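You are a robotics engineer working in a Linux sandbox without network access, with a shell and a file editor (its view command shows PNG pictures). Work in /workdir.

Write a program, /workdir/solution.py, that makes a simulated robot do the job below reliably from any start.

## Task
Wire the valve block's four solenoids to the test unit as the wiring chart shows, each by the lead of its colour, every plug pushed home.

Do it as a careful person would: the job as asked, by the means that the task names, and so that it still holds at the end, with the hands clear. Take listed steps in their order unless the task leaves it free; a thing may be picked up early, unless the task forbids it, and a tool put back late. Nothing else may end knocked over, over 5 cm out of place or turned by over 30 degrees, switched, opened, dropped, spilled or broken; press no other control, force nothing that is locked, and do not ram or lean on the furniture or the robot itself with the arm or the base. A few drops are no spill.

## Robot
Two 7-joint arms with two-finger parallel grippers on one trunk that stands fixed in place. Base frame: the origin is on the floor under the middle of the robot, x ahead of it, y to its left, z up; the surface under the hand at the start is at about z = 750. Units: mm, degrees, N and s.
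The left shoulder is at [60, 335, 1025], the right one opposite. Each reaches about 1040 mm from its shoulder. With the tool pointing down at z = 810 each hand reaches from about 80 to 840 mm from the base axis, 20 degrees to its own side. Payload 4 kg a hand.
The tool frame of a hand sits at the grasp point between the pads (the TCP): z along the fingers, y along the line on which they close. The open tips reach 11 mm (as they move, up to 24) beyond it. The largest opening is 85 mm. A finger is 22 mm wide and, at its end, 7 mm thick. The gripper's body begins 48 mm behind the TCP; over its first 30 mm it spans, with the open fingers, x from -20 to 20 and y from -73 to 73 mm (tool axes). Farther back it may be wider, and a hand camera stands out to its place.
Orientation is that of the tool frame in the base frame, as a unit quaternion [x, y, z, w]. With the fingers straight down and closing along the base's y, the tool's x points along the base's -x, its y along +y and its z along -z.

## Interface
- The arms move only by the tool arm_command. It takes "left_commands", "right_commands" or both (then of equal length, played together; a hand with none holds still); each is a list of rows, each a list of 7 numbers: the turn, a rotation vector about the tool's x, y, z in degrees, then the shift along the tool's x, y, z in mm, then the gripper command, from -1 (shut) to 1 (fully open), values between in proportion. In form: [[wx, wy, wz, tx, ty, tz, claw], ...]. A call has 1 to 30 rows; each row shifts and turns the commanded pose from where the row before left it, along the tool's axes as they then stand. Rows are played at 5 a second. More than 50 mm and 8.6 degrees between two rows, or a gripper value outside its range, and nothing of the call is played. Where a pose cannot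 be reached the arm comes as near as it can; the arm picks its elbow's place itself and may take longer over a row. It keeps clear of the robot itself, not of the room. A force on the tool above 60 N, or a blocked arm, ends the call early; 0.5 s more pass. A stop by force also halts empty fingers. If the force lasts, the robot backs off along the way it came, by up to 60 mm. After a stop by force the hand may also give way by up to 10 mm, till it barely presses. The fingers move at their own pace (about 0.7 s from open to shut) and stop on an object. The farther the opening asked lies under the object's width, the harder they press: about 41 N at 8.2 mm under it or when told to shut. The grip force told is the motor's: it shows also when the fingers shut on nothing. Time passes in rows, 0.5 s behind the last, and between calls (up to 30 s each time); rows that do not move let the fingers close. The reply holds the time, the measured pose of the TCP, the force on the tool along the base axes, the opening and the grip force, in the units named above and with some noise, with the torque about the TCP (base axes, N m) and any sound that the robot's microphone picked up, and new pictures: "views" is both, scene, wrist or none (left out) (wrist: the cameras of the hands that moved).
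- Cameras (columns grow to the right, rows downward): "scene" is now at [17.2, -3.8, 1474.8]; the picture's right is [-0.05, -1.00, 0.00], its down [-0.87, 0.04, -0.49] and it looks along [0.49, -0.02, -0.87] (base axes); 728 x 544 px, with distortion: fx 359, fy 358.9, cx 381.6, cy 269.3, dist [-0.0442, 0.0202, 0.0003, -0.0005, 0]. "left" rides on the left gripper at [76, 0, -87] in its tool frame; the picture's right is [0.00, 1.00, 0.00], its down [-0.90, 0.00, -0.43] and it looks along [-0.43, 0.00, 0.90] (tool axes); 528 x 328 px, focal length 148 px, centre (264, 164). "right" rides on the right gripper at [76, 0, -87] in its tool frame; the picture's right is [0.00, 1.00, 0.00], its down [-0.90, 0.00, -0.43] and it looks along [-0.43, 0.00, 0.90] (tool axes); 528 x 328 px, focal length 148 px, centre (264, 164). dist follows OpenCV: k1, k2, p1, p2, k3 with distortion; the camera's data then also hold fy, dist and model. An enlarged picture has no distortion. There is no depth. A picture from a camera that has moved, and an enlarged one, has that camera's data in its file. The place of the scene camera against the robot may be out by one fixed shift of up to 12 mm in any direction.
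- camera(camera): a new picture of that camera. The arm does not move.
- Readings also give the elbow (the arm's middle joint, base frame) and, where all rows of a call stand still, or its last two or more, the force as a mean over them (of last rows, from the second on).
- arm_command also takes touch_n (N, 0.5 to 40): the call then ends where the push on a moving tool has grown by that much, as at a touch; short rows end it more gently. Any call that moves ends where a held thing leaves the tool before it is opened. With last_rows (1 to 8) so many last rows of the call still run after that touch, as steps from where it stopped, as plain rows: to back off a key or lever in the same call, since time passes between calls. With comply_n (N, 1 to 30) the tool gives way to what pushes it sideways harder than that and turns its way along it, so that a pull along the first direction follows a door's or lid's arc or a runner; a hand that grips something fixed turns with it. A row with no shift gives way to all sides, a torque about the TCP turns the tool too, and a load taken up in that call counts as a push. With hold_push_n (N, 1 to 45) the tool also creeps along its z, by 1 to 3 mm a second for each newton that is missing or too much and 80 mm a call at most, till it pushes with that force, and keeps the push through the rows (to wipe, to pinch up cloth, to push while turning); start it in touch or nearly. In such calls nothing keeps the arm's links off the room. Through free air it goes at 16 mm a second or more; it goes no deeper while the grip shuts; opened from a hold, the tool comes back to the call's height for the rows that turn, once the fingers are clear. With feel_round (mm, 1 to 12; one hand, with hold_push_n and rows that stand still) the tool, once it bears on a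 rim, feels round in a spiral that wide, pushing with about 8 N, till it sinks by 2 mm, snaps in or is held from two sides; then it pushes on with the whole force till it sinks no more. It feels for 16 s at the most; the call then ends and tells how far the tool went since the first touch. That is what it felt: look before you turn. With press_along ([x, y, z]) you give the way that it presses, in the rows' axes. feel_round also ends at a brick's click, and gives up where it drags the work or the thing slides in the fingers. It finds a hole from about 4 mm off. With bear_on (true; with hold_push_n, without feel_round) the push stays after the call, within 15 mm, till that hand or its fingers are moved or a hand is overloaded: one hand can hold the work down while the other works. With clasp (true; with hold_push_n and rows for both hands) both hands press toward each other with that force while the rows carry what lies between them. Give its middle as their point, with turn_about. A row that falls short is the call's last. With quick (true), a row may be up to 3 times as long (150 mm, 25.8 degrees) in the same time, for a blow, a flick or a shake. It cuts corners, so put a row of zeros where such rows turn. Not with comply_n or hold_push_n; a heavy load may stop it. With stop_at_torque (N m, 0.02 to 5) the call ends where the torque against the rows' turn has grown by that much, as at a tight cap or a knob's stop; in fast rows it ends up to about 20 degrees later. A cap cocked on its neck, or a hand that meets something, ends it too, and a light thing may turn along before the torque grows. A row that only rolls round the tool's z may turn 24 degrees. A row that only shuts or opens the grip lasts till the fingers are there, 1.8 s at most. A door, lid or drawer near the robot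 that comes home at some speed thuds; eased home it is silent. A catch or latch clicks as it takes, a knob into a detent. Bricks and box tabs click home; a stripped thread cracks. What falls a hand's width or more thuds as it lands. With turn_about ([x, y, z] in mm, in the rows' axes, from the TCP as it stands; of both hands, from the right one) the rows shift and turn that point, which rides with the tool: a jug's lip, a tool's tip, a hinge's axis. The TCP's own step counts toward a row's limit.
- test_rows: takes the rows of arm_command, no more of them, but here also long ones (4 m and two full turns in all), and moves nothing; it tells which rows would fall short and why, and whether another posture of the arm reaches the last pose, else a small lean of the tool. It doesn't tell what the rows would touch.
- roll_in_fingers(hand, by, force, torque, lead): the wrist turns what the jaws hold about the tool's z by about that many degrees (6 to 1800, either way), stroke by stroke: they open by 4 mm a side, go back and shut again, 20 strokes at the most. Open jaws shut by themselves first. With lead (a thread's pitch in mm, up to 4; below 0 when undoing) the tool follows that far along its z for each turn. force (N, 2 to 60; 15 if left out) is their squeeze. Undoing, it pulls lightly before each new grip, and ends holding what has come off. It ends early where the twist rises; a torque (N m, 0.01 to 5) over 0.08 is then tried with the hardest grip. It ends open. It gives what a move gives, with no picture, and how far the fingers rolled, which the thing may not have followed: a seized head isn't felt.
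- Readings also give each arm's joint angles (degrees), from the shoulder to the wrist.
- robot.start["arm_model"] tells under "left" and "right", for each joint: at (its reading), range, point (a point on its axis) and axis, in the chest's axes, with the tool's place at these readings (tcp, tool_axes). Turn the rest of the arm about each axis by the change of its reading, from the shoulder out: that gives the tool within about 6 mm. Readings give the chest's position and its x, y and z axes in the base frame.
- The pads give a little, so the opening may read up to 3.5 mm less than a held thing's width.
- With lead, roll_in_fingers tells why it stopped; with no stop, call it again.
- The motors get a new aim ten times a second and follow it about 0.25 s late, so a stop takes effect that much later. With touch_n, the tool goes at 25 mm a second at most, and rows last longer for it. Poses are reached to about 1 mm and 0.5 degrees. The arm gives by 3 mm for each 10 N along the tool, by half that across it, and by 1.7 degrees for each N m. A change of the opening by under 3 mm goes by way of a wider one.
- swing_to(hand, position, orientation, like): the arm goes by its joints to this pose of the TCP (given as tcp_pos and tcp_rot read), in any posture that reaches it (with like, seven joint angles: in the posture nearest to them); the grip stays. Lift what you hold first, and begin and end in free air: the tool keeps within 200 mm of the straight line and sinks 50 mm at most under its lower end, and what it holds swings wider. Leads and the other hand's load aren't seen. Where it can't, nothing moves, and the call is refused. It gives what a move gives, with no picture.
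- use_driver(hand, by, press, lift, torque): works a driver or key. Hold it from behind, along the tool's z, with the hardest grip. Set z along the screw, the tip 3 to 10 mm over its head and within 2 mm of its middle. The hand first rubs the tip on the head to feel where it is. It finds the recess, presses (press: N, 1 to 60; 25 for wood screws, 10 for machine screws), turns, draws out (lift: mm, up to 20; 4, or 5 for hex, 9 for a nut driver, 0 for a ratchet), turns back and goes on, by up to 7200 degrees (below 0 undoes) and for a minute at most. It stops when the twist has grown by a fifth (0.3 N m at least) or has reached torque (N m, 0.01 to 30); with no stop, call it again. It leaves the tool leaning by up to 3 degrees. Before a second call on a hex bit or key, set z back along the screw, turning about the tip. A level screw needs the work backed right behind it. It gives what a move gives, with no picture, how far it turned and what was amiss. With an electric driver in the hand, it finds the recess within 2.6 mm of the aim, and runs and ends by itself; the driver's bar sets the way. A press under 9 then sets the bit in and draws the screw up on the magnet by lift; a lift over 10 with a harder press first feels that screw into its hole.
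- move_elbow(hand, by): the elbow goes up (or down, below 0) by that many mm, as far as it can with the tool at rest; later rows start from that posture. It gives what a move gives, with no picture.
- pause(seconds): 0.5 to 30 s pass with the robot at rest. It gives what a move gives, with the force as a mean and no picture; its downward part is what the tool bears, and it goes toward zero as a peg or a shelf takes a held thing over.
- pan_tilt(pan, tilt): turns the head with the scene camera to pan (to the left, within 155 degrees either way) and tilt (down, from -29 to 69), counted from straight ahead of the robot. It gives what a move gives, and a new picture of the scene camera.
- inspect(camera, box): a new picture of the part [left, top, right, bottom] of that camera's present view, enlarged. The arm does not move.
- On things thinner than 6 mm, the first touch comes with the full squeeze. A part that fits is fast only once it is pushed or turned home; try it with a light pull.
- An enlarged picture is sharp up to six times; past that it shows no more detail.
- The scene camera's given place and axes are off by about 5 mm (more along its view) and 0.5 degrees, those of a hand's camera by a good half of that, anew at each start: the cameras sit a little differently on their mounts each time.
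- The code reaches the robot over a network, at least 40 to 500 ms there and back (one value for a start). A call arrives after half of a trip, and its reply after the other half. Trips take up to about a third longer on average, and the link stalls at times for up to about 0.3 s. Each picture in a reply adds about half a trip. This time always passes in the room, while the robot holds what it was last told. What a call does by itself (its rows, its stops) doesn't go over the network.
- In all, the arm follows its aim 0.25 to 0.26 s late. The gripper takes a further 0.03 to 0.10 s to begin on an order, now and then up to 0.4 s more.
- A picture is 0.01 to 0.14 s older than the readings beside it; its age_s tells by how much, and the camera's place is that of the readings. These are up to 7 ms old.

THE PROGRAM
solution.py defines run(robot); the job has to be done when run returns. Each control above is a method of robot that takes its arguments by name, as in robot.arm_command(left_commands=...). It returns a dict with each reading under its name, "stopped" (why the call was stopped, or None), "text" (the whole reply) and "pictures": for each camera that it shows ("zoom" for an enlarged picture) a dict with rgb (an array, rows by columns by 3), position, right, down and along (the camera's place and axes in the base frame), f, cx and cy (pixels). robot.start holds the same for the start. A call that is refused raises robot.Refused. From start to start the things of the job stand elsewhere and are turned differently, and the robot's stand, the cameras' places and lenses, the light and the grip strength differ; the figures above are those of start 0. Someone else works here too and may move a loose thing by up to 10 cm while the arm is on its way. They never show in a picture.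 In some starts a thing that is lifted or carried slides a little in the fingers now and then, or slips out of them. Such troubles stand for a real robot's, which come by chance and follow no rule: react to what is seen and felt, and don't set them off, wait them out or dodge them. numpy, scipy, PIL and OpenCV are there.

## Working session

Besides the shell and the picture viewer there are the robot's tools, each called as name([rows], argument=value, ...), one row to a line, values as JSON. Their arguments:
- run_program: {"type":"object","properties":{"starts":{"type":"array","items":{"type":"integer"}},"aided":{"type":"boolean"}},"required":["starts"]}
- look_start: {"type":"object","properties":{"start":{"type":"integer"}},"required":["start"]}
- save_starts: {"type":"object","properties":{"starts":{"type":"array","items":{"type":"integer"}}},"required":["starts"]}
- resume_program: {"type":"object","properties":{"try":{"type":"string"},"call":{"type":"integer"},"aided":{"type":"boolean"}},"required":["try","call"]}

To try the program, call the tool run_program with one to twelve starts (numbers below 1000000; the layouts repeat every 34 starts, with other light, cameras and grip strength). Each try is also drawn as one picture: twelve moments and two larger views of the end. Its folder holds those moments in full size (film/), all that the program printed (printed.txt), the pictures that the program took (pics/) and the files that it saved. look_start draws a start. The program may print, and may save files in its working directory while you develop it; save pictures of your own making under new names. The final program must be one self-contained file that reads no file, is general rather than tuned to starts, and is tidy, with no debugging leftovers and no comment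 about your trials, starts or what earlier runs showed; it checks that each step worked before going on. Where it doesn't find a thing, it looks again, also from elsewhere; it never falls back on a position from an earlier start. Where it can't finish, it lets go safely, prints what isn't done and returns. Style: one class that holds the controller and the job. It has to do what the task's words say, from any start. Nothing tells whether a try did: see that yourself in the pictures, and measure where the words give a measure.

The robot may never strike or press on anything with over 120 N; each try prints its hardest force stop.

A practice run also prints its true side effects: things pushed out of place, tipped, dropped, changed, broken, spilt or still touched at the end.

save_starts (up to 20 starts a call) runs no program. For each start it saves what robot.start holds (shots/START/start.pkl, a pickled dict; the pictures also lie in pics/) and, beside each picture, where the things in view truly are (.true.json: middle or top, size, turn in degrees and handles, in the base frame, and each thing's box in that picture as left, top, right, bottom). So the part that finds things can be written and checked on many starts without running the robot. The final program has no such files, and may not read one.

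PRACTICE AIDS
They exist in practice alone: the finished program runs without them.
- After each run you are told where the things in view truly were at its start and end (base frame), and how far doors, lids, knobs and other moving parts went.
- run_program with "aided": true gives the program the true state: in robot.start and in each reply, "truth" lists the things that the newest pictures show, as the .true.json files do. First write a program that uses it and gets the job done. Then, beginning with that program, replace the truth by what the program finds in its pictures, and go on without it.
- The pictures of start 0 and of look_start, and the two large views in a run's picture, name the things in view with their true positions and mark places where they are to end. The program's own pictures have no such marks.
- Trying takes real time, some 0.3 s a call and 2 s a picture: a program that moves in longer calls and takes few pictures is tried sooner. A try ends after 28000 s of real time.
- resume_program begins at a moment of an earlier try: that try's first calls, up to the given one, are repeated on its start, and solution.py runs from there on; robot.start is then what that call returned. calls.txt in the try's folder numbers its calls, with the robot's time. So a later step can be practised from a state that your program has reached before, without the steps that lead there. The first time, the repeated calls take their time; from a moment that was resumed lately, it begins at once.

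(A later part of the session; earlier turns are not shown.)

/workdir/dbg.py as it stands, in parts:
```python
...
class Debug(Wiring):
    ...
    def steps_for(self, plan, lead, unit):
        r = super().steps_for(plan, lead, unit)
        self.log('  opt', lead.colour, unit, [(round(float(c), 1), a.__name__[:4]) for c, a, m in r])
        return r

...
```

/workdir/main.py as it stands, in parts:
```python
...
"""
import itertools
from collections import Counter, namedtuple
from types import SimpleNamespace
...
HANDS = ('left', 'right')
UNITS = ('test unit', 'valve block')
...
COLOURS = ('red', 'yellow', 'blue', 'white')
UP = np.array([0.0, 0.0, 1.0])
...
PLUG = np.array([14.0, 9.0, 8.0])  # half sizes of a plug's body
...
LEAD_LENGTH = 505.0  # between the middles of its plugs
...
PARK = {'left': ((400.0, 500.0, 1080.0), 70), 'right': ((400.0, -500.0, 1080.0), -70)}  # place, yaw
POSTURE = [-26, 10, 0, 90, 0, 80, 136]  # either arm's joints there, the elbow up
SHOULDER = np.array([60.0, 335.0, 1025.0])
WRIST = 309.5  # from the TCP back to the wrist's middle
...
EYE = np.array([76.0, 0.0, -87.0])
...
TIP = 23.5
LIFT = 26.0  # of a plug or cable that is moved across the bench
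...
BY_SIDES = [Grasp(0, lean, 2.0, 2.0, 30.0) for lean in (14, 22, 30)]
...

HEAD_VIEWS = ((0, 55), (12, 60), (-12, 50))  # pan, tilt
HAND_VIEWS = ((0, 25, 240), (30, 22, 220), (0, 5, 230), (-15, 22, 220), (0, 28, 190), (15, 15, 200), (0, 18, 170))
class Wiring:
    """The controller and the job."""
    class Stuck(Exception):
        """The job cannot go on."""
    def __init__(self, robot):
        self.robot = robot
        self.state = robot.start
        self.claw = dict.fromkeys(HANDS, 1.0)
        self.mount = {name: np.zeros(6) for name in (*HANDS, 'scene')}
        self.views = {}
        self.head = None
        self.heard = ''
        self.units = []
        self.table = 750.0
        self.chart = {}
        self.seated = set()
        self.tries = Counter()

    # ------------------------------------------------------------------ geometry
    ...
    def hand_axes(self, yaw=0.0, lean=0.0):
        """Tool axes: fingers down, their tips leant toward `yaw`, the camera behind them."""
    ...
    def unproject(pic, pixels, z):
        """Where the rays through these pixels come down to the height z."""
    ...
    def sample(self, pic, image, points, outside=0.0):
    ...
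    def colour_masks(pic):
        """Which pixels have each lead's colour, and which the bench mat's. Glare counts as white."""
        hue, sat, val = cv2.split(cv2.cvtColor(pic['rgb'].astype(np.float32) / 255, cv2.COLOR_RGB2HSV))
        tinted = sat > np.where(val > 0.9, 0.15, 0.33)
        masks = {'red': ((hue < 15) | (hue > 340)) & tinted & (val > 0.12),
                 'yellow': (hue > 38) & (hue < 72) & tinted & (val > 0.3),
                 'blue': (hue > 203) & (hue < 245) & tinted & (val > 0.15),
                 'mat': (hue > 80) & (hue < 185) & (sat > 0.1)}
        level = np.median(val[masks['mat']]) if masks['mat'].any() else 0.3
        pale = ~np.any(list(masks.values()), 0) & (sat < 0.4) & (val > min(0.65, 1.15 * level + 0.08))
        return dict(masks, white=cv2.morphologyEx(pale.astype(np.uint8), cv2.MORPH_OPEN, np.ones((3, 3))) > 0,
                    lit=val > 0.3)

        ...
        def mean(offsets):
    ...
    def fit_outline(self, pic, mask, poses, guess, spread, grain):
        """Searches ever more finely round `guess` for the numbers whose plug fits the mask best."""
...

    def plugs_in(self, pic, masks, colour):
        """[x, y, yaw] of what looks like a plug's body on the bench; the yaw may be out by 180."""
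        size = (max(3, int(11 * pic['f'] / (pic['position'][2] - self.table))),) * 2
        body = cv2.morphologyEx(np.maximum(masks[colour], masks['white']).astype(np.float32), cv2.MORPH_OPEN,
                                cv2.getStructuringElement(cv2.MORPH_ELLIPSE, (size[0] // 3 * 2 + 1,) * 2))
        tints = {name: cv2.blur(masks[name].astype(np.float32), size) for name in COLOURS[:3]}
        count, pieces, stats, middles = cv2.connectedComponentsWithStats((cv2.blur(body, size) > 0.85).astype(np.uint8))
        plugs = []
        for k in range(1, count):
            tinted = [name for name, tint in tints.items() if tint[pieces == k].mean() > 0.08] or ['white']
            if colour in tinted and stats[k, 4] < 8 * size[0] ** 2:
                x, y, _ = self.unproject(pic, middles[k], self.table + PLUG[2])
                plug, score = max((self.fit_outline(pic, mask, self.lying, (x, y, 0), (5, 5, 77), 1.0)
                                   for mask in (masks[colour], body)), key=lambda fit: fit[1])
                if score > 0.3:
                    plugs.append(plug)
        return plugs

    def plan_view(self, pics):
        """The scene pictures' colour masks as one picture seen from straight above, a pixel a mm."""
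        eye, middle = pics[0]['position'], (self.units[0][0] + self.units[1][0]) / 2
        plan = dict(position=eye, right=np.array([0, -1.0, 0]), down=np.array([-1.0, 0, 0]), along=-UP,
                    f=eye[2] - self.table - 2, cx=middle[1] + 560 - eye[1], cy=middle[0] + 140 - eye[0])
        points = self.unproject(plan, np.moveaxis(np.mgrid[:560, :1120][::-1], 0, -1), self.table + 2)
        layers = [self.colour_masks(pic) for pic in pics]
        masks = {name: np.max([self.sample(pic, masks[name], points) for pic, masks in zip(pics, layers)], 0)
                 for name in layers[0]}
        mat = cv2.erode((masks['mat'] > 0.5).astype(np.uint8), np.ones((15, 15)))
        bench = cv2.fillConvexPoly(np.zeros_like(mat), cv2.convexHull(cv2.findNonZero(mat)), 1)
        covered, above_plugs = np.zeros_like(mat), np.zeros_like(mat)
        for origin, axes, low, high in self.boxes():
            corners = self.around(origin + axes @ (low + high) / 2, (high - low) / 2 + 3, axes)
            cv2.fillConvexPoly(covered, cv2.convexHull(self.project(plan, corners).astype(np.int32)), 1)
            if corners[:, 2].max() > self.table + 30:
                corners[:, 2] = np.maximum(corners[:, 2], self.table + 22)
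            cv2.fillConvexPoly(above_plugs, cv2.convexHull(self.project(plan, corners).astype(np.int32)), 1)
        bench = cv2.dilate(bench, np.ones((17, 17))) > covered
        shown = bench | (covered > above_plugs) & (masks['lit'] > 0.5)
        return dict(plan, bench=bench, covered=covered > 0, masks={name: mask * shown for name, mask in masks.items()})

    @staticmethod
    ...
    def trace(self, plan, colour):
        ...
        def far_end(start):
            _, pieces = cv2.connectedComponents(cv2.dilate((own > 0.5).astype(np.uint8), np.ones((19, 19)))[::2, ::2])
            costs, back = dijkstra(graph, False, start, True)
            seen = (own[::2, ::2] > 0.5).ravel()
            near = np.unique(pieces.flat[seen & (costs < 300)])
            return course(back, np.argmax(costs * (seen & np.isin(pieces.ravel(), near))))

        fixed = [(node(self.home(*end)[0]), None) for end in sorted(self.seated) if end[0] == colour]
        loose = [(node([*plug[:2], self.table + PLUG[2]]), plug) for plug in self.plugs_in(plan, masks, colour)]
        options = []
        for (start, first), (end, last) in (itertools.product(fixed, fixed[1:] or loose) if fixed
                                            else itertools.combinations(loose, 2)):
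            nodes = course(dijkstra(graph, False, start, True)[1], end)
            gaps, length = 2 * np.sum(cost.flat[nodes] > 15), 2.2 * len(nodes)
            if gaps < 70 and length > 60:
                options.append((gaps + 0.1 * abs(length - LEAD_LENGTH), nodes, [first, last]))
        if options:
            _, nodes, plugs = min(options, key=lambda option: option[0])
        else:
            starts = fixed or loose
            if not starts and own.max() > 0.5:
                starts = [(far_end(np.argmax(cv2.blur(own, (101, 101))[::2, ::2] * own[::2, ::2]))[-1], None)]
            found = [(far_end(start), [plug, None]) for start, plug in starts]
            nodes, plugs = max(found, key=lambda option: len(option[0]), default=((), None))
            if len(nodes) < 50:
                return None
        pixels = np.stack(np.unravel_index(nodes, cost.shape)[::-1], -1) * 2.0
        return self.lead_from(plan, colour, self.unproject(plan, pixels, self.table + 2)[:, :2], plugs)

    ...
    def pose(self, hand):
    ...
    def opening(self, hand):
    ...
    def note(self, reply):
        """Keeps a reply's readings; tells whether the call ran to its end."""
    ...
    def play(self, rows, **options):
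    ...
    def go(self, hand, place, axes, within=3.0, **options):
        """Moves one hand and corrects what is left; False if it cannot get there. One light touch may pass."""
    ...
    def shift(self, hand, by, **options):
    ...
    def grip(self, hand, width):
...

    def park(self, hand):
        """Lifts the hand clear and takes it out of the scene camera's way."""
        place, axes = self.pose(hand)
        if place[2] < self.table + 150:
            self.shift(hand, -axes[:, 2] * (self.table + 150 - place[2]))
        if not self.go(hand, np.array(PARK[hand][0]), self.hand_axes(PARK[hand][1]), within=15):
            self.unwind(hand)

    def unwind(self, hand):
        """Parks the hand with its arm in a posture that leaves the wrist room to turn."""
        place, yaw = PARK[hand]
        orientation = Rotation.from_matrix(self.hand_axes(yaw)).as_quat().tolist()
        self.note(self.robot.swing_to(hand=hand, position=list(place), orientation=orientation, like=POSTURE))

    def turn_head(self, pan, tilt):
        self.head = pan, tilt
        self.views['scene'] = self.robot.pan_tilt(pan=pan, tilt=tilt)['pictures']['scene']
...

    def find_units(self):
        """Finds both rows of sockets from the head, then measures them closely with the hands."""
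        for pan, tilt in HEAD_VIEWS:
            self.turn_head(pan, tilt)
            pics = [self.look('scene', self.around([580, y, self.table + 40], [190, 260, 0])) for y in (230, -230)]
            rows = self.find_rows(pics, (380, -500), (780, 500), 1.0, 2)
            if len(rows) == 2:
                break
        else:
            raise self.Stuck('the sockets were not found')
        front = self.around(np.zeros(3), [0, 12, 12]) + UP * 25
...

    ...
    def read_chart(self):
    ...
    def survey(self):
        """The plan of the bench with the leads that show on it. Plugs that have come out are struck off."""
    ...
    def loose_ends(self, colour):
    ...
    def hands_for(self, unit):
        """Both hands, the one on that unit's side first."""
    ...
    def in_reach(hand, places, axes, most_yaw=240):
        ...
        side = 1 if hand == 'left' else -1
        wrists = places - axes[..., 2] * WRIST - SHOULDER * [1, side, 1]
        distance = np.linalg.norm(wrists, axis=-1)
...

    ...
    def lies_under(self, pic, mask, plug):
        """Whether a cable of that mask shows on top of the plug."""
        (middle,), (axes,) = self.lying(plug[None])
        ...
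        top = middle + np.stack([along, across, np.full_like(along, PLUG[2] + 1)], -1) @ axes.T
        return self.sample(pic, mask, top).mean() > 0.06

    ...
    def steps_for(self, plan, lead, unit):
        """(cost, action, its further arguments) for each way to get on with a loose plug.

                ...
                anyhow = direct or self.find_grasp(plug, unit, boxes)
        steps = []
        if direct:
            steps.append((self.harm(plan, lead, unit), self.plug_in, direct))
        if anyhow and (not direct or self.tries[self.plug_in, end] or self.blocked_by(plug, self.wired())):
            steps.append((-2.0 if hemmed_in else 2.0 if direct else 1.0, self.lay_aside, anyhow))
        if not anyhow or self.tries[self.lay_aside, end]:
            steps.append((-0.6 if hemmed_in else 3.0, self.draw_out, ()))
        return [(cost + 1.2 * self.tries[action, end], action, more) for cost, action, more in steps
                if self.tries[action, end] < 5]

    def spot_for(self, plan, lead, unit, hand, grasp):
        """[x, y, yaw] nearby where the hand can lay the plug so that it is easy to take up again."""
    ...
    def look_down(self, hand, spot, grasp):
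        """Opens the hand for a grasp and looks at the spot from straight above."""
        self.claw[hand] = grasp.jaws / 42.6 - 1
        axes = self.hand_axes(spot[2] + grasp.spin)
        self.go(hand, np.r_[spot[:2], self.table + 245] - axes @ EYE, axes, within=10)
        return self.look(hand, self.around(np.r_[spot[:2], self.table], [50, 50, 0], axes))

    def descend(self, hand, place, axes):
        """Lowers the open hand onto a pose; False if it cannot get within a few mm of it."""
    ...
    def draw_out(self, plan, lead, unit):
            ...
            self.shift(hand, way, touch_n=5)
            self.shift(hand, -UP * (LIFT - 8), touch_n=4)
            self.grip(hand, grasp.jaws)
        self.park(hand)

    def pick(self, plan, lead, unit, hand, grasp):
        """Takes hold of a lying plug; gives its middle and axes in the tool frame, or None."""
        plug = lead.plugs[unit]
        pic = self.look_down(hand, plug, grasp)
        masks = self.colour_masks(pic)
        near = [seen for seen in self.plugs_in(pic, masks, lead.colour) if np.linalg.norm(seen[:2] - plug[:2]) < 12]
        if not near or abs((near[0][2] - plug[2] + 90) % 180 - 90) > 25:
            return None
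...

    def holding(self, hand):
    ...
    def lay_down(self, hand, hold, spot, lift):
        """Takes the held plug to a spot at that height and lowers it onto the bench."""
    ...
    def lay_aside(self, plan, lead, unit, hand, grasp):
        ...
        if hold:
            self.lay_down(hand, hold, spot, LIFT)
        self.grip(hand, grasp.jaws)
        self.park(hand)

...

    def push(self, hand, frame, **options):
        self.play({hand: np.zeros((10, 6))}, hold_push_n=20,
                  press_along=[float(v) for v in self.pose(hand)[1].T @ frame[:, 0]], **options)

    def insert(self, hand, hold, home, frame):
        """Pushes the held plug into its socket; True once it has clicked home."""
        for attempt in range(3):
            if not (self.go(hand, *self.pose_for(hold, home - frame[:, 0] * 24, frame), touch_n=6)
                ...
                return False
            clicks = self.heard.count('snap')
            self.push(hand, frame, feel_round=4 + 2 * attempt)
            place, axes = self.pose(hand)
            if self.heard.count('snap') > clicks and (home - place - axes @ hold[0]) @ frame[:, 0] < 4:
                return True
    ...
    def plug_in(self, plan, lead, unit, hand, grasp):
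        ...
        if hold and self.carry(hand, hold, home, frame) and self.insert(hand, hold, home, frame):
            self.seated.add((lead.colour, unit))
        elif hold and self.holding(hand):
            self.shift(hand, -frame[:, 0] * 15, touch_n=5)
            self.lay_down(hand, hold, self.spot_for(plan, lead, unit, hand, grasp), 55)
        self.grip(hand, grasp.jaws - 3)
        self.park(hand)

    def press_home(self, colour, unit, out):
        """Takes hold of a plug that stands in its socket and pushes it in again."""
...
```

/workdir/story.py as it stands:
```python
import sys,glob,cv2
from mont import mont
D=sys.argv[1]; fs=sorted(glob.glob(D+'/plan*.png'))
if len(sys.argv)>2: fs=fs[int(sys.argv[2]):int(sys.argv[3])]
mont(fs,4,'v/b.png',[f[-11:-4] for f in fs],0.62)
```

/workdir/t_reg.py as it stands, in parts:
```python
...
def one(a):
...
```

```bash
cd /workdir && cp main.py main_v2.py && python - <<'E'
s=open('main.py').read()
def rep(a,b):
    global s
    assert s.count(a)==1,(s.count(a),a)
    s=s.replace(a,b)
# masks
rep("""        masks = {'red': ((hue < 15) | (hue > 340)) & tinted & (val > 0.12),
                 'yellow': (hue > 38) & (hue < 72) & tinted & (val > 0.3),
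                 'blue': (hue > 203) & (hue < 245) & tinted & (val > 0.15),
                 'mat': (hue > 80) & (hue < 185) & (sat > 0.1)}
        level = np.median(val[masks['mat']]) if masks['mat'].any() else 0.3
        pale = ~np.any(list(masks.values()), 0) & (sat < 0.4) & (val > min(0.65, 1.15 * level + 0.08))
""","""        glaring = val > 0.95
        masks = {'red': ((hue < 15) | (hue > 340)) & tinted & (val > 0.12),
                 'yellow': (hue > 38) & (hue < 72) & tinted & (val > 0.3),
                 'blue': (hue > np.where(glaring, 175, 203)) & (hue < 245) & tinted & (val > 0.15),
                 'mat': (hue > 80) & (hue < np.where(glaring, 175, 185)) & (sat > 0.1)}
        level = np.median(val[masks['mat']]) if masks['mat'].any() else 0.3
        bright = val > np.minimum(np.where(sat < 0.08, 0.5, 0.65), 1.15 * level + 0.08)
        pale = ~np.any(list(masks.values()), 0) & (sat < 0.4) & bright
""")
# trace
rep("""        if options:
            _, nodes, plugs = min(options, key=lambda option: option[0])
        else:
            starts = fixed or loose
            if not starts and own.max() > 0.5:
                starts = [(far_end(np.argmax(cv2.blur(own, (101, 101))[::2, ::2] * own[::2, ::2]))[-1], None)]
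            found = [(far_end(start), [plug, None]) for start, plug in starts]
            nodes, plugs = max(found, key=lambda option: len(option[0]), default=((), None))
            if len(nodes) < 50:
                return None
""","""        if len(fixed) < 2 and not any(option[0] < 20 for option in options) and own.max() > 0.5:
            thickest = np.argmax(cv2.blur(own, (101, 101))[::2, ::2] * own[::2, ::2])
            for start, plug in fixed or loose or [(far_end(thickest)[-1], None)]:
                nodes = far_end(start)
                if len(nodes) >= 50:
                    options.append((20 + 0.1 * abs(2.2 * len(nodes) - LEAD_LENGTH), nodes, [plug, None]))
        if not options:
            return None
        _, nodes, plugs = min(options, key=lambda option: option[0])
""")
rep("""            if gaps < 70 and length > 60:""","""            if len(fixed) == 2 or gaps < 70 and length > 90:""")
rep("if score > 0.3:\n                    plugs.append","if score > 0.25:\n                    plugs.append")
# park
rep("""        if not self.go(hand, np.array(PARK[hand][0]), self.hand_axes(PARK[hand][1]), within=15):
            self.unwind(hand)
""","""        there = self.go(hand, np.array(PARK[hand][0]), self.hand_axes(PARK[hand][1]), within=15)
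        if not there or np.abs(np.subtract(self.state[f'{hand}_joint angles'], POSTURE)).max() > 25:
            self.unwind(hand)
""")
rep("""    def park(self, hand):
        \"\"\"Lifts the hand clear and takes it out of the scene camera's way.\"\"\"
        place, axes = self.pose(hand)
""","""    def park(self, hand):
        \"\"\"Lets go, lifts the hand clear and takes it out of the scene camera's way.\"\"\"
        if self.claw[hand] == -1:
            self.grip(hand, self.opening(hand) + 10)
        place, axes = self.pose(hand)
""")
rep("""            self.shift(hand, -UP * (LIFT - 8), touch_n=4)
            self.grip(hand, grasp.jaws)
""","""            self.shift(hand, -UP * (LIFT - 8), touch_n=4)
""")
rep("""            self.lay_down(hand, hold, spot, LIFT)
        self.grip(hand, grasp.jaws)
""","""            self.lay_down(hand, hold, spot, LIFT)
""")
rep("""self.spot_for(plan, lead, unit, hand, grasp), 55)
        self.grip(hand, grasp.jaws - 3)
""","""self.spot_for(plan, lead, unit, hand, grasp), 55)
""")
# look_down
rep("""        \"\"\"Opens the hand for a grasp and looks at the spot from straight above.\"\"\"
""","""        \"\"\"Opens the hand for a grasp and looks at the spot from above, the wrist well out from the shoulder.\"\"\"
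""")
rep("""        self.go(hand, np.r_[spot[:2], self.table + 245] - axes @ EYE, axes, within=10)
""","""        place = np.r_[spot[:2], self.table + 245] - axes @ EYE
        outward = (place - SHOULDER[hand]) * [1, 1, 0]
        place += outward * (np.clip(np.linalg.norm(outward), 230, 660) / np.linalg.norm(outward) - 1)
        self.go(hand, place, axes, within=10)
""")
rep("SHOULDER = np.array([60.0, 335.0, 1025.0])","SHOULDER = {'left': (60.0, 335.0, 1025.0), 'right': (60.0, -335.0, 1025.0)}")
rep("wrists = places - axes[..., 2] * WRIST - SHOULDER * [1, side, 1]","wrists = places - axes[..., 2] * WRIST - SHOULDER[hand]")
open('main.py','w').write(s)
E
sed -n '/def press_home/,$p' main.py | head -5; nohup python t_reg.py 'runs/008*,runs/009*,runs/01[0-2]*' > v/reg_new.txt 2>&1 &
```

```text
    def press_home(self, colour, unit, out):
        """Takes hold of a plug that stands in its socket and pushes it in again."""
        hand, grasp = self.hands_for(unit)[0], BY_SIDES[0]
        home, frame = self.home(colour, unit)
        axes = frame @ self.hand_axes(0, grasp.lean)
```

```bash
cd /workdir && python - <<'E'
s=open('main.py').read()
def rep(a,b):
    global s
    assert s.count(a)==1,(s.count(a),a)
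    s=s.replace(a,b)
rep("itertools.product(fixed, fixed[1:] or loose)","itertools.product(fixed[:1], fixed[1:] or loose)")
rep("from collections import Counter, namedtuple","from collections import Counter, defaultdict, namedtuple")
rep("        self.tries = Counter()\n","        self.leeway = defaultdict(lambda: 2.5)  # how far out a plug may seem to stand\n        self.tries = defaultdict(Counter)\n")
rep("""        steps = []
        if direct:
""","""        steps, tries = [], self.tries[end]
        if direct:
""")
rep("self.tries[self.plug_in, end] or","tries[self.plug_in] or")
rep("if not anyhow or self.tries[self.lay_aside, end]:","if not anyhow or tries[self.pick] > 1 or tries[self.lay_aside] and not direct:")
rep("""        return [(cost + 1.2 * self.tries[action, end], action, more) for cost, action, more in steps
                if self.tries[action, end] < 5]
""","""        return [(cost + 1.2 * tries[action], action, more) for cost, action, more in steps if tries[action] < 5]
""")
rep("""        plug = lead.plugs[unit]
        pic = self.look_down(hand, plug, grasp)
""","""        plug, tries = lead.plugs[unit], self.tries[lead.colour, unit]
        tries[self.pick] += 1
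        pic = self.look_down(hand, plug, grasp)
""")
rep("""            return None
        place, axes = self.pose(hand)
        middle = axes.T""","""            return None
        tries[self.pick] = 0
        place, axes = self.pose(hand)
        middle = axes.T""")
rep("""            self.seated.add((lead.colour, unit))
""","""            self.seated.add((lead.colour, unit))
            self.tries[lead.colour, unit].clear()
""")
rep("""        place, yaw = PARK[hand]
        orientation = Rotation.from_matrix(self.hand_axes(yaw)).as_quat().tolist()
        self.note(self.robot.swing_to(hand=hand, position=list(place), orientation=orientation, like=POSTURE))
""","""        place, axes = PARK[hand][0], self.hand_axes(PARK[hand][1])
        try:
            self.note(self.robot.swing_to(hand=hand, position=list(place), like=POSTURE,
                                          orientation=Rotation.from_matrix(axes).as_quat().tolist()))
        except self.robot.Refused:
            self.go(hand, np.array(place), axes, within=15)
""")
rep("""    def push(self, hand, frame, **options):
        self.play({hand: np.zeros((10, 6))}, hold_push_n=20,
                  press_along=[float(v) for v in self.pose(hand)[1].T @ frame[:, 0]], **options)
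""","""    def push(self, hand, frame, **options):
        \"\"\"Presses the held plug toward the socket; True if it clicked.\"\"\"
        clicks = self.heard.count('snap')
        self.play({hand: np.zeros((10, 6))}, hold_push_n=20,
                  press_along=[float(v) for v in self.pose(hand)[1].T @ frame[:, 0]], **options)
        return self.heard.count('snap') > clicks
""")
rep("""            clicks = self.heard.count('snap')
            self.push(hand, frame, feel_round=4 + 2 * attempt)
            place, axes = self.pose(hand)
            if self.heard.count('snap') > clicks and (home""","""            clicked = self.push(hand, frame, feel_round=4 + 2 * attempt)
            place, axes = self.pose(hand)
            if clicked and (home""")
i=s.index("    def press_home(self")
s=s[:i]+'''    def press_home(self, colour, unit, out):
        """Takes hold of a plug that seems to stand out of its socket and pushes it in again."""
        hand, grasp = self.hands_for(unit)[0], BY_SIDES[0]
        home, frame = self.home(colour, unit)
        axes = frame @ self.hand_axes(0, grasp.lean)
        place = home - frame[:, 0] * (out + 1 + grasp.back) - axes[:, 2] * (TIP - 3)
        self.claw[hand] = grasp.jaws / 42.6 - 1
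        if self.go(hand, place + UP * 150, axes) and self.descend(hand, place, axes):
            self.grip(hand, 0)
            if not self.holding(hand):
                self.seated.remove((colour, unit))
            elif not self.push(hand, frame):
                self.leeway[colour, unit] = np.clip(out + 1.5, 2.5, 6)
        self.park(hand)

    def secure(self, outs):
        """Presses home the plugs that were seen or heard to come loose; False if there were none."""
        pops, self.heard = self.heard.count('pop'), ''
        seen = {end for end, out in outs.items() if out is None or out > self.leeway[end]}
        doubtful = sorted(self.seated & seen if len(seen) >= pops else self.seated)
        for end in doubtful:
            self.tries[end][self.press_home] += 1
            if end in seen and self.tries[end][self.press_home] > 4:
                self.seated.remove(end)
            else:
                self.press_home(*end, outs[end])
        return bool(doubtful)

    def wire(self):
        """Looks at the bench anew before each step, and takes the one that disturbs least."""
        for _ in range(MOST_STEPS):
            plan = self.survey()
            if self.secure(plan['out']):
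                continue
            steps = [(cost, action, lead, unit, more) for lead in plan['leads'] for unit in self.loose_ends(lead.colour)
                     for cost, action, more in self.steps_for(plan, lead, unit)]
            if not steps:
                return
            _, action, lead, unit, more = min(steps, key=lambda step: step[0])
            self.tries[lead.colour, unit][action] += 1
            action(plan, lead, unit, *more)
        raise self.Stuck('too many steps were needed')

    def withdraw(self):
        """Sets down whatever a hand still holds and takes both hands clear."""
        for hand in HANDS:
            with contextlib.suppress(self.robot.Refused):
                if self.claw[hand] == -1:
                    self.shift(hand, -UP * 90, touch_n=3)
                self.park(hand)

    def run(self):
        try:
            self.views.update(self.robot.start['pictures'])
            for hand in HANDS:
                self.unwind(hand)
            self.find_units()
            self.read_chart()
            self.wire()
        except (self.Stuck, self.robot.Refused, ValueError, IndexError, cv2.error) as trouble:
            print(f'Stopped: {trouble}')
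            self.withdraw()
        for colour, unit in itertools.product(COLOURS, (0, 1)):
            if (colour, unit) not in self.seated:
                print(f'Not done: the {colour} lead is not plugged into the {UNITS[unit]}.')


def run(robot):
    Wiring(robot).run()
'''
rep("import itertools\n","import contextlib\nimport itertools\n")
rep("HEAD_VIEWS = (","MOST_STEPS = 60\nHEAD_VIEWS = (")
open('main.py','w').write(s)
E
sed -i "s/        r = super().steps_for(plan, lead, unit)/        r = super().steps_for(plan, lead, unit)/" dbg.py
python - <<'E'
s=open('/workdir/dbg.py').read()
s=s.replace("    def find_units(self):","    def unwind(self, hand):\n        if self.units: self.story.append('unwind')\n        super().unwind(hand)\n\n    def withdraw(self):\n        traceback.print_exc(file=self.f); super().withdraw()\n\n    def find_units(self):")
open('/workdir/dbg.py','w').write(s)
E
cat main.py dbg.py > solution.py; python -c "import solution"; sleep 420; cat v/reg_new.txt
```

```text
multiprocessing.pool.RemoteTraceback: 
"""
Traceback (most recent call last):
  File "/workdir/t_reg.py", line 28, in one
    L=w.trace(plan,c)
  File "/workdir/main.py", line 420, in trace
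    return None
       ^^^^^^^^
  File "/workdir/main.py", line 435, in lead_from
    smooth = cv2.blur(line, (1, 5), borderType=cv2.BORDER_REPLICATE)
                                    ^^^^^^^
IndexError: index 7 is out of bounds for axis 0 with size 1
"""

The above exception was the direct cause of the following exception:

Traceback (most recent call last):
  File "/workdir/t_reg.py", line 41, in <module>
    with Pool(8) as P: R=P.map(one,S)
                         ~~~~~^^^^^^^
IndexError: index 7 is out of bounds for axis 0 with size 1
```

```bash
cd /workdir && sed -i 's/Pool(8)/Pool(2)/' t_reg.py && OMP_NUM_THREADS=1 nohup python t_reg.py 'runs/008*,runs/009*,runs/01[0-2]*' > v/reg_new.txt 2>&1 &
sleep 1; echo started
```

```text
started
```

run_program(starts=[51,38,69,70,71,73], aided=true)

```text
start 51: the program ran to its end; ended at 441 s after 233 calls; force stops 0; side effects: none; picture: runs/013_start51/film.png
truly, at the start (base frame, mm): red lead middle [273.0, -114.0, 753.0]; red plug middle [281.0, 134.0, 758.0], turned -2.0 degrees; red plug middle [265.0, -361.0, 758.0], turned 178.0 degrees; yellow lead middle [340.0, 3.0, 753.0]; yellow plug middle [309.0, 249.0, 758.0], turned 7.0 degrees; yellow plug middle [370.0, -244.0, 758.0], turned -174.0 degrees; blue lead middle [376.0, -95.0, 753.0]; blue plug middle [374.0, 153.0, 758.0], turned 0.0 degrees; blue plug middle [378.0, -343.0, 758.0], turned 180.0 degrees; white lead middle [427.0, -72.0, 753.0]; white plug middle [423.0, 176.0, 758.0], turned 1.0 degrees; white plug middle [430.0, -320.0, 758.0], turned -179.0 degrees; planet pinion middle [500.0, 350.0, 760.0], turned -90.0 degrees; needle bearing middle [435.0, 360.0, 760.0], turned -90.0 degrees; pinion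 washer middle [375.0, 360.0, 762.0], turned -90.0 degrees; pin cap middle [320.0, 360.0, 755.0], turned -90.0 degrees
truly, at the end (base frame, mm): red lead middle [428.0, -57.0, 774.0]; red plug middle [522.0, 112.0, 792.0], turned -90.0 degrees; red plug middle [522.0, -236.0, 792.0], turned -91.0 degrees; yellow lead middle [450.0, -133.0, 776.0]; yellow plug middle [522.0, 64.0, 792.0], turned -90.0 degrees; yellow plug middle [522.0, -331.0, 793.0], turned -92.0 degrees; blue lead middle [401.0, -73.0, 770.0]; blue plug middle [522.0, 16.0, 793.0], turned -90.0 degrees; blue plug middle [522.0, -188.0, 792.0], turned -90.0 degrees; white lead middle [414.0, -133.0, 767.0]; white plug middle [522.0, -32.0, 793.0], turned -90.0 degrees; white plug middle [522.0, -284.0, 792.0], turned -91.0 degrees; pinion washer middle [375.0, 480.0, 762.0], turned -90.0 degrees; splined hub middle [370.0, -590.0, 774.0], turned -90.0 degrees; needle bearing middle [435.0, 480.0, 760.0], turned -90.0 degrees; planet carrier middle [445.0, 615.0, 786.0], turned -90.0 degrees
seated 8 elbow 1286.4 aside-r1E w1 unwind y1 y0 w0 unwind r1 unwind r0 unwind b0 b1

start 38: the program ran to its end; ended at 517 s after 279 calls; force stops 0; side effects: none; picture: runs/013_start38/film.png
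truly, at the start (base frame, mm): red lead middle [346.0, -228.0, 753.0]; red plug middle [359.0, 20.0, 758.0], turned -3.0 degrees; red plug middle [334.0, -476.0, 758.0], turned 177.0 degrees; yellow lead middle [521.0, -35.0, 753.0]; yellow plug middle [486.0, 211.0, 758.0], turned 8.0 degrees; yellow plug middle [556.0, -280.0, 758.0], turned -172.0 degrees; blue lead middle [420.0, -152.0, 753.0]; blue plug middle [411.0, 95.0, 758.0], turned 2.0 degrees; blue plug middle [429.0, -400.0, 758.0], turned -178.0 degrees; white lead middle [492.0, -102.0, 754.0]; white plug middle [537.0, 130.0, 758.0], turned -17.0 degrees; white plug middle [533.0, -340.0, 758.0], turned -163.0 degrees; apply piston middle [545.0, -623.0, 757.0], turned -90.0 degrees; splined hub middle [420.0, -640.0, 774.0], turned -90.0 degrees; lugged steel plate middle [526.0, -765.0, 812.0], turned -90.0 degrees; lugged steel plate middle [486.0, -765.0, 812.0], turned -90.0 degrees
truly, at the end (base frame, mm): red lead middle [477.0, -107.0, 777.0]; red plug middle [572.0, 62.0, 792.0], turned -89.0 degrees; red plug middle [572.0, -286.0, 792.0], turned -90.0 degrees; yellow lead middle [500.0, -183.0, 776.0]; yellow plug middle [572.0, 14.0, 792.0], turned -90.0 degrees; yellow plug middle [572.0, -382.0, 792.0], turned -91.0 degrees; blue lead middle [453.0, -152.0, 767.0]; blue plug middle [572.0, -34.0, 792.0], turned -90.0 degrees; blue plug middle [572.0, -238.0, 792.0], turned -89.0 degrees; white lead middle [461.0, -185.0, 767.0]; white plug middle [572.0, -82.0, 792.0], turned -90.0 degrees; white plug middle [572.0, -333.0, 792.0], turned -92.0 degrees; planet carrier middle [495.0, 565.0, 786.0], turned -90.0 degrees; pinion washer middle [425.0, 430.0, 762.0], turned -90.0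 degrees; pin cap middle [370.0, 430.0, 755.0], turned -90.0 degrees; needle bearing middle [485.0, 430.0, 760.0], turned -90.0 degrees
seated 8 elbow 1247.5 aside-y1E y1 unwind draw-w0 draw-w1 w1 b1 unwind b0 w0 y0 unwind r0 unwind r1

start 69: the program ran to its end; ended at 443 s after 258 calls; force stops 0; side effects: none; picture: runs/013_start69/film.png
truly, at the start (base frame, mm): red lead middle [303.0, 74.0, 753.0]; red plug middle [286.0, 319.0, 758.0], turned 7.0 degrees; red plug middle [316.0, -171.0, 758.0], turned 175.0 degrees; yellow lead middle [319.0, -12.0, 754.0]; yellow plug middle [355.0, 233.0, 758.0], turned -9.0 degrees; yellow plug middle [277.0, -256.0, 758.0], turned 174.0 degrees; blue lead middle [444.0, -151.0, 754.0]; blue plug middle [477.0, 93.0, 758.0], turned -10.0 degrees; blue plug middle [426.0, -398.0, 758.0], turned 175.0 degrees; white lead middle [470.0, -61.0, 753.0]; white plug middle [475.0, 187.0, 758.0], turned -1.0 degrees; white plug middle [467.0, -309.0, 758.0], turned 179.0 degrees; needle bearing middle [435.0, 410.0, 760.0], turned -90.0 degrees; planet pinion middle [500.0, 400.0, 760.0], turned -90.0 degrees; pinion washer middle [375.0, 410.0, 762.0], turned -90.0 degrees; pin cap middle [320.0, 410.0, 755.0], turned -90.0 degrees
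truly, at the end (base frame, mm): red lead middle [427.0, -7.0, 775.0]; red plug middle [522.0, 162.0, 792.0], turned -89.0 degrees; red plug middle [522.0, -185.0, 792.0], turned -91.0 degrees; yellow lead middle [448.0, -83.0, 783.0]; yellow plug middle [522.0, 114.0, 792.0], turned -89.0 degrees; yellow plug middle [522.0, -282.0, 793.0], turned -90.0 degrees; blue lead middle [401.0, -33.0, 766.0]; blue plug middle [522.0, 66.0, 792.0], turned -90.0 degrees; blue plug middle [522.0, -138.0, 792.0], turned -89.0 degrees; white lead middle [406.0, -98.0, 769.0]; white plug middle [522.0, 18.0, 792.0], turned -90.0 degrees; white plug middle [522.0, -234.0, 792.0], turned -90.0 degrees; lugged steel plate middle [396.0, -665.0, 812.0], turned -90.0 degrees; splined hub middle [370.0, -540.0, 774.0], turned -90.0 degrees; lugged steel plate middle [436.0, -665.0, 812.0], turned -90.0 degrees; pinion washer middle [375.0, 470.0, 762.0], turned -90.0 degrees
seated 8 elbow 1309.5 aside-b0E unwind aside-w0E unwind b0 b1 w1 w0 unwind y0 r1 unwind r0 unwind y1 unwind

start 70: the program ran to its end; ended at 425 s after 214 calls; force stops 0; side effects: none; picture: runs/013_start70/film.png
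truly, at the start (base frame, mm): red lead middle [468.0, -264.0, 755.0]; red plug middle [513.0, -21.0, 758.0], turned -8.0 degrees; red plug middle [417.0, -507.0, 758.0], turned 170.0 degrees; yellow lead middle [483.0, -51.0, 755.0]; yellow plug middle [530.0, 192.0, 758.0], turned -10.0 degrees; yellow plug middle [425.0, -291.0, 758.0], turned 170.0 degrees; blue lead middle [483.0, -109.0, 754.0]; blue plug middle [427.0, 130.0, 758.0], turned 12.0 degrees; blue plug middle [533.0, -350.0, 758.0], turned -168.0 degrees; white lead middle [484.0, -144.0, 756.0]; white plug middle [481.0, 103.0, 758.0], turned 4.0 degrees; white plug middle [480.0, -391.0, 758.0], turned -179.0 degrees; splined hub middle [420.0, -640.0, 774.0], turned -90.0 degrees; apply piston middle [545.0, -623.0, 757.0], turned -90.0 degrees; pinion washer middle [425.0, 310.0, 762.0], turned -90.0 degrees; pin cap middle [370.0, 310.0, 755.0], turned -90.0 degrees
truly, at the end (base frame, mm): red lead middle [491.0, -112.0, 771.0]; red plug middle [572.0, 62.0, 793.0], turned -90.0 degrees; red plug middle [572.0, -286.0, 793.0], turned -90.0 degrees; yellow lead middle [497.0, -182.0, 770.0]; yellow plug middle [572.0, 13.0, 792.0], turned -87.0 degrees; yellow plug middle [572.0, -381.0, 792.0], turned -93.0 degrees; blue lead middle [480.0, -99.0, 770.0]; blue plug middle [572.0, -34.0, 793.0], turned -90.0 degrees; blue plug middle [572.0, -238.0, 792.0], turned -89.0 degrees; white lead middle [484.0, -166.0, 766.0]; white plug middle [572.0, -82.0, 793.0], turned -91.0 degrees; white plug middle [572.0, -334.0, 792.0], turned -92.0 degrees; planet carrier middle [495.0, 565.0, 786.0], turned -90.0 degrees; pinion washer middle [425.0, 430.0, 762.0], turned -90.0 degrees; pin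 cap middle [370.0, 430.0, 755.0], turned -90.0 degrees; needle bearing middle [485.0, 430.0, 760.0], turned -90.0 degrees
seated 8 elbow 1247.6 b1@22 w1 unwind y1 unwind y0 draw-r0 w0 r0 unwind r1 b0

start 71: the program ran to its end; ended at 489 s after 259 calls; force stops 0; side effects: none; picture: runs/013_start71/film.png
truly, at the start (base frame, mm): red lead middle [265.0, -62.0, 753.0]; red plug middle [282.0, 185.0, 758.0], turned -4.0 degrees; red plug middle [247.0, -309.0, 758.0], turned 176.0 degrees; yellow lead middle [418.0, -160.0, 754.0]; yellow plug middle [367.0, 73.0, 758.0], turned 0.0 degrees; yellow plug middle [475.0, -393.0, 758.0], turned -177.0 degrees; blue lead middle [506.0, -54.0, 753.0]; blue plug middle [505.0, 194.0, 758.0], turned 0.0 degrees; blue plug middle [507.0, -302.0, 758.0], turned -180.0 degrees; white lead middle [421.0, -91.0, 753.0]; white plug middle [457.0, 155.0, 758.0], turned -8.0 degrees; white plug middle [386.0, -336.0, 758.0], turned 179.0 degrees; apply piston middle [495.0, -523.0, 757.0], turned -90.0 degrees; needle bearing middle [435.0, 410.0, 760.0], turned -90.0 degrees; pinion washer middle [375.0, 410.0, 762.0], turned -90.0 degrees; planet pinion middle [500.0, 400.0, 760.0], turned -90.0 degrees
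truly, at the end (base frame, mm): red lead middle [427.0, -8.0, 775.0]; red plug middle [522.0, 162.0, 793.0], turned -90.0 degrees; red plug middle [522.0, -186.0, 792.0], turned -91.0 degrees; yellow lead middle [447.0, -83.0, 778.0]; yellow plug middle [522.0, 114.0, 793.0], turned -89.0 degrees; yellow plug middle [522.0, -281.0, 792.0], turned -92.0 degrees; blue lead middle [402.0, -16.0, 769.0]; blue plug middle [522.0, 66.0, 793.0], turned -90.0 degrees; blue plug middle [521.0, -138.0, 793.0], turned -91.0 degrees; white lead middle [412.0, -86.0, 768.0]; white plug middle [522.0, 19.0, 793.0], turned -90.0 degrees; white plug middle [522.0, -234.0, 792.0], turned -90.0 degrees; lugged steel plate middle [396.0, -665.0, 812.0], turned -90.0 degrees; splined hub middle [370.0, -540.0, 774.0], turned -90.0 degrees; lugged steel plate middle [436.0, -665.0, 812.0], turned -90.0 degrees; pinion washer middle [375.0, 530.0, 762.0], turned -90.0 degrees
seated 8 elbow 1329.0 aside-b0E unwind aside-b1E unwind b1 r1@30 y1 unwind w1 y0 unwind w0 r0 unwind b0

start 73: the program ran to its end; ended at 384 s after 205 calls; force stops 0; side effects: none; picture: runs/013_start73/film.png
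truly, at the start (base frame, mm): red lead middle [236.0, 8.0, 753.0]; red plug middle [238.0, 256.0, 758.0], turned 0.0 degrees; red plug middle [234.0, -240.0, 758.0], turned 179.0 degrees; yellow lead middle [315.0, -93.0, 753.0]; yellow plug middle [289.0, 153.0, 758.0], turned 6.0 degrees; yellow plug middle [341.0, -340.0, 758.0], turned -174.0 degrees; blue lead middle [358.0, -12.0, 753.0]; blue plug middle [332.0, 234.0, 758.0], turned 6.0 degrees; blue plug middle [384.0, -259.0, 758.0], turned -174.0 degrees; white lead middle [445.0, -150.0, 753.0]; white plug middle [431.0, 98.0, 758.0], turned 3.0 degrees; white plug middle [460.0, -397.0, 758.0], turned -177.0 degrees; wiring chart middle [754.0, -75.0, 883.0], turned -88.0 degrees; planet pinion middle [500.0, 350.0, 760.0], turned -90.0 degrees; needle bearing middle [435.0, 360.0, 760.0], turned -90.0 degrees; pinion washer middle [375.0, 360.0, 762.0], turned -90.0 degrees
truly, at the end (base frame, mm): red lead middle [426.0, -57.0, 777.0]; red plug middle [522.0, 112.0, 793.0], turned -90.0 degrees; red plug middle [522.0, -236.0, 792.0], turned -91.0 degrees; yellow lead middle [447.0, -134.0, 779.0]; yellow plug middle [522.0, 63.0, 793.0], turned -88.0 degrees; yellow plug middle [522.0, -332.0, 792.0], turned -92.0 degrees; blue lead middle [400.0, -96.0, 767.0]; blue plug middle [522.0, 16.0, 792.0], turned -90.0 degrees; blue plug middle [522.0, -188.0, 792.0], turned -90.0 degrees; white lead middle [411.0, -138.0, 769.0]; white plug middle [522.0, -32.0, 792.0], turned -90.0 degrees; white plug middle [522.0, -284.0, 792.0], turned -90.0 degrees; pinion washer middle [375.0, 480.0, 762.0], turned -90.0 degrees; needle bearing middle [435.0, 480.0, 760.0], turned -90.0 degrees; splined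 hub middle [370.0, -590.0, 774.0], turned -90.0 degrees; planet carrier middle [445.0, 615.0, 786.0], turned -90.0 degrees
seated 8 elbow 1305.4 b1 b0 y1 unwind r1@22 unwind w1 y0 unwind w0 r0 unwind
```

```bash
cd /workdir && grep -v 012_start51/p1 v/reg_new.txt | cut -c1-150; grep -v '^   #\|pic ' runs/013_start38/log.txt | cut -c1-200 | sed -n '2,48p' | grep -v 'opt red\|opt blue'; python story.py runs/013_start38 0 8
```

```text
008_start6/p026 ['blue0 [6, -3, -23] z758']
008_start6/p031 ['white1 [6, -4, 1] z758']
008_start6/p050 ['blue1 [6, -4, 5] z759']
010_start0/p019 ['white1 none']
010_start0/p023 ['white1 none']
010_start0/p027 ['white1 none']
010_start0/p031 ['white1 none']
010_start0/p035 ['white1 none']
010_start0/p039 ['white1 none']
010_start0/p042 ['white1 none']
010_start0/p046 ['white1 none']
010_start6/p057 ['white1 none']
011_start14/p015 ['white1 [-1, -1, 21] z758']
011_start14/p018 ['white1 [-8, -2, 47] z758']
012_start38/p032 ['white0 [14, -9, -103] z758']
012_start38/p036 ['white0 [15, -9, -106] z758']
012_start38/p047 ['white0 [4, 0, -21] z758']
012_start38/p051 ['white0 [4, 0, -22] z758']
012_start42/p019 ['yellow0 none']
012_start44/p015 ['yellow1 none']
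012_start44/p033 ['blue1 [-1, -6, -8] z758']
012_start44/p061 ['blue0 [-5, 4, 0] z758']
012_start51/p018 ['white1 [4, -5, 9] z758']
012_start51/p079 ['yellow1 [4, -5, 4] z759']
012_start51/p097 ['yellow1 [2, -2, -23] z764']
012_start51/p099 ['yellow1 [3, -2, -19] z764', 'white1 [8, -6, 1] z758']
326 surveys 1415 plugs 51 bad
SURVEY #27 plan015 red L510 [358, 18, 88] [335, -478, -93] | yellow L510 [485, 208, 103] [557, -281, -78] | blue L510 [410, 94, 97] [430, -402, -88] | white L515 [538, 132, 71] [536, -342, -74] out []
  opt yellow 0 [(1.5, 'plug')]
  opt yellow 1 [(-2.0, 'lay_')]
  opt white 0 [(-2.0, 'lay_')]
  opt white 1 [(-0.3, 'plug'), (2.0, 'lay_')]
ASIDE
SPOT [ 397. -271. -128.]
PICK right yellow 1 [ 557.  -281.2  -78.1] (90.0, 14.0, 5.0, 9.3, 36.0)
SURVEY #45 plan018 red L510 [358, 18, 88] [336, -478, -91] | yellow L510 [486, 201, 101] [394, -273, -126] | blue L510 [410, 95, 104] [430, -402, -87] | white L515 [537, 131, 62] [536, -342, -72] out 
  opt yellow 0 [(0.9, 'plug')]
  opt yellow 1 [(-0.2, 'plug')]
  opt white 0 [(1.7, 'plug'), (2.0, 'lay_')]
  opt white 1 [(0.1, 'plug'), (2.0, 'lay_')]
PICK right yellow 1 [ 393.5 -272.9 -126. ] (0.0, 14.0, 2.0, 2.0, 30.0)
INHAND carried [-1.6 -0.  20.6] true-belief(plug axes) [ 0.1 -0.5  0.2] tilt 92 yaw -91.0 size [18.0, 16.0, 46.0]
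INSERT True off [ 0.9 -0.2 -0.4]
SURVEY #67 plan022 red L510 [358, 18, 88] [336, -478, -93] | yellow L535 [477, 60, 94] - | blue L510 [409, 93, 93] [430, -402, -88] | white L425 [490, 57, 146] [537, -342, -60] out [-3]
  opt yellow 0 [(3.0, 'draw')]
  opt white 0 [(-0.6, 'draw')]
  opt white 1 [(-0.3, 'plug'), (2.0, 'lay_')]
PULL white 0 ('right', 0, [463.0, -21.0, -107.0], [-85.0, -85.0, 0.0])
SURVEY #86 plan025 red L510 [358, 18, 88] [336, -478, -92] | yellow L540 [436, 15, 91] - | blue L510 [410, 94, 99] [430, -402, -88] | white L540 [465, 41, 66] - out [-2]
  opt yellow 0 [(3.0, 'draw')]
  opt white 0 [(1.0, 'lay_')]
  opt white 1 [(-0.6, 'draw')]
PULL white 1 ('right', 0, [375.0, -109.0, -93.0], [50.0, 87.0, 0.0])
SURVEY #107 plan028 red L510 [358, 18, 88] [336, -478, -93] | yellow L535 [436, 40, 93] - | blue L510 [410, 94, 94] [430, -402, -87] | white L510 [497, 135, 59] [514, -332, -57] out [-2]
  opt yellow 0 [(3.0, 'draw')]
```

View /workdir/v/b.png

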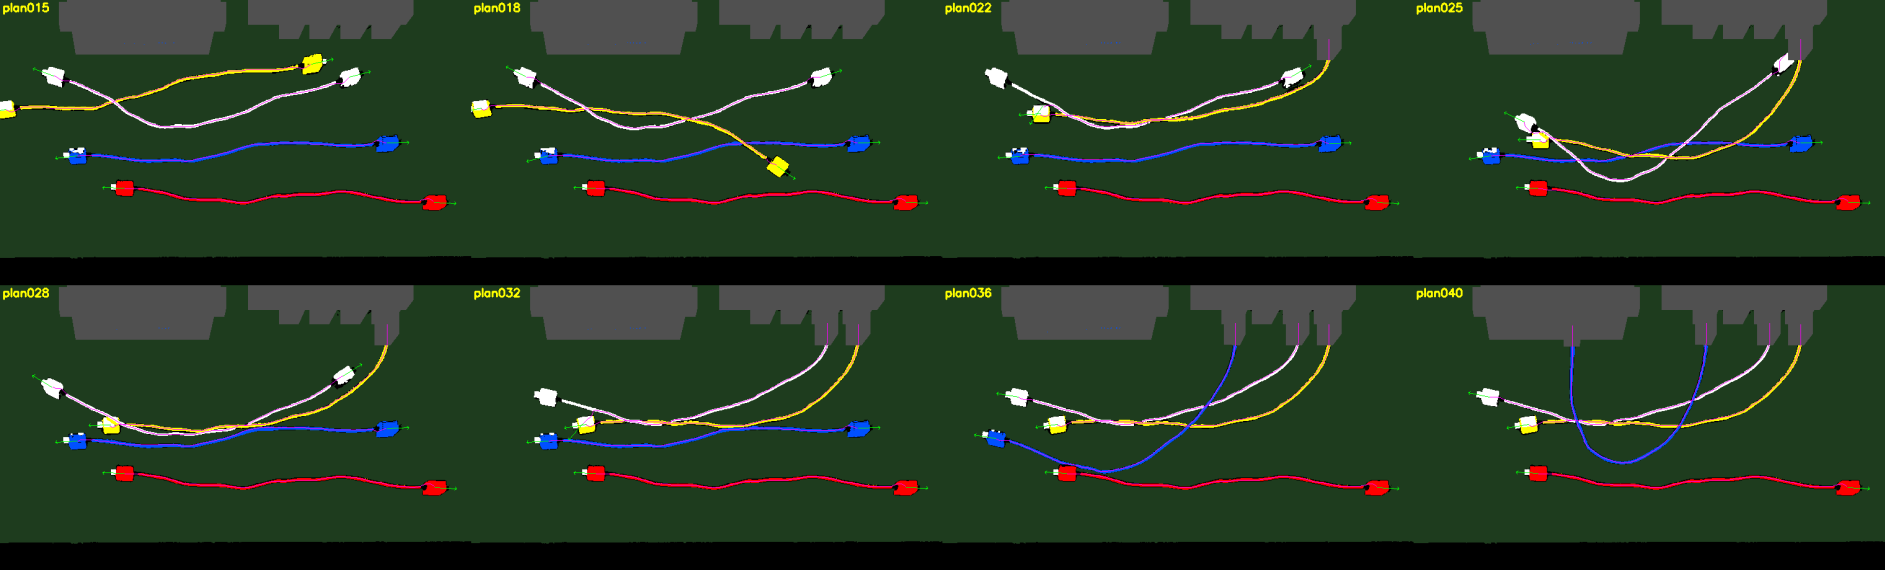

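```bash
cd /workdir && python - <<'E'
s=open('main.py').read()
def rep(a,b):
    global s
    assert s.count(a)==1,(s.count(a),a)
    s=s.replace(a,b)
i=s.index("    def plugs_in(self"); j=s.index("    def plan_view(self")
s=s[:i]+'''    def plugs_in(self, pic, masks, colour):
        """(score, [x, y, yaw]) of what looks like a plug's body on the bench; the yaw may be out by 180."""
        size = max(3, int(11 * pic['f'] / (pic['position'][2] - self.table)))
        body = cv2.morphologyEx(np.maximum(masks[colour], masks['white']).astype(np.float32), cv2.MORPH_OPEN,
                                cv2.getStructuringElement(cv2.MORPH_ELLIPSE, (size // 3 * 2 + 1,) * 2))
        tint = cv2.blur(masks[colour].astype(np.float32), (2 * size,) * 2)
        cores = (cv2.blur(body, (size, size)) > 0.85).astype(np.uint8)
        count, pieces, stats, middles = cv2.connectedComponentsWithStats(cores)
        found = []
        for k in range(1, count):
            if tint[pieces == k].mean() > 0.05 and stats[k, 4] < 8 * size ** 2:
                x, y, _ = self.unproject(pic, middles[k], self.table + PLUG[2])
                plug, score = max((self.fit_outline(pic, mask, self.lying, (x, y, 0), (5, 5, 77), 1.0)
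                                   for mask in (masks[colour], body)), key=lambda fit: fit[1])
                if score > 0.25:
                    found.append((score, plug))
        return found

    def plugs_by_colour(self, plan):
        """Each colour's plugs. Glare whitens any plug's top, so of two in one place the better fit counts."""
        found = [(score + 0.05 * (colour == 'white'), plug, colour)
                 for colour in COLOURS for score, plug in self.plugs_in(plan, plan['masks'], colour)]
        plugs = {colour: [] for colour in COLOURS}
        for _, plug, colour in sorted(found, key=lambda one: -one[0]):
            if all(np.linalg.norm(plug[:2] - other[:2]) > 15 for other in itertools.chain(*plugs.values())):
                plugs[colour].append(plug)
        return plugs

'''+s[j:]
rep("""        return dict(plan, bench=bench, covered=covered > 0, masks={name: mask * shown for name, mask in masks.items()})
""","""        plan.update(bench=bench, covered=covered > 0, masks={name: mask * shown for name, mask in masks.items()})
        return dict(plan, plugs=self.plugs_by_colour(plan))
""")
rep("for plug in self.plugs_in(plan, masks, colour)]","for plug in plan['plugs'][colour]]")
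rep("""        near = [seen for seen in self.plugs_in(pic, masks, lead.colour) if np.linalg.norm(seen[:2] - plug[:2]) < 12]
""","""        near = [seen for _, seen in self.plugs_in(pic, masks, lead.colour) if np.linalg.norm(seen[:2] - plug[:2]) < 12]
""")
rep('''        """Whether a cable of that mask shows on top of the plug."""''','''        """Whether a cable of that mask shows on top of the plug; what covers much of it is glare."""''')
rep("return self.sample(pic, mask, top).mean() > 0.06","return 0.06 < self.sample(pic, mask, top).mean() < 0.35")
open('main.py','w').write(s)
E
cp v/reg_new.txt v/reg_old.txt; OMP_NUM_THREADS=1 timeout 570 python t_reg.py 'runs/008*,runs/009*,runs/01[0-3]*' > v/reg_new.txt 2>&1; diff <(grep -v 012_start51/p1 v/reg_old.txt) <(grep -v 012_start51/p1 v/reg_new.txt) | cut -c1-150
```

```text
0a1
> 008_start11/p051 ['white1 none']
15,16c16
< 012_start38/p032 ['white0 [14, -9, -103] z758']
< 012_start38/p036 ['white0 [15, -9, -106] z758']
---
> 012_start38/p043 ['white0 none']
27c27,28
< 326 surveys 1415 plugs 51 bad
---
> 013_start38/p025 ['white1 none']
> 389 surveys 1697 plugs 52 bad
```

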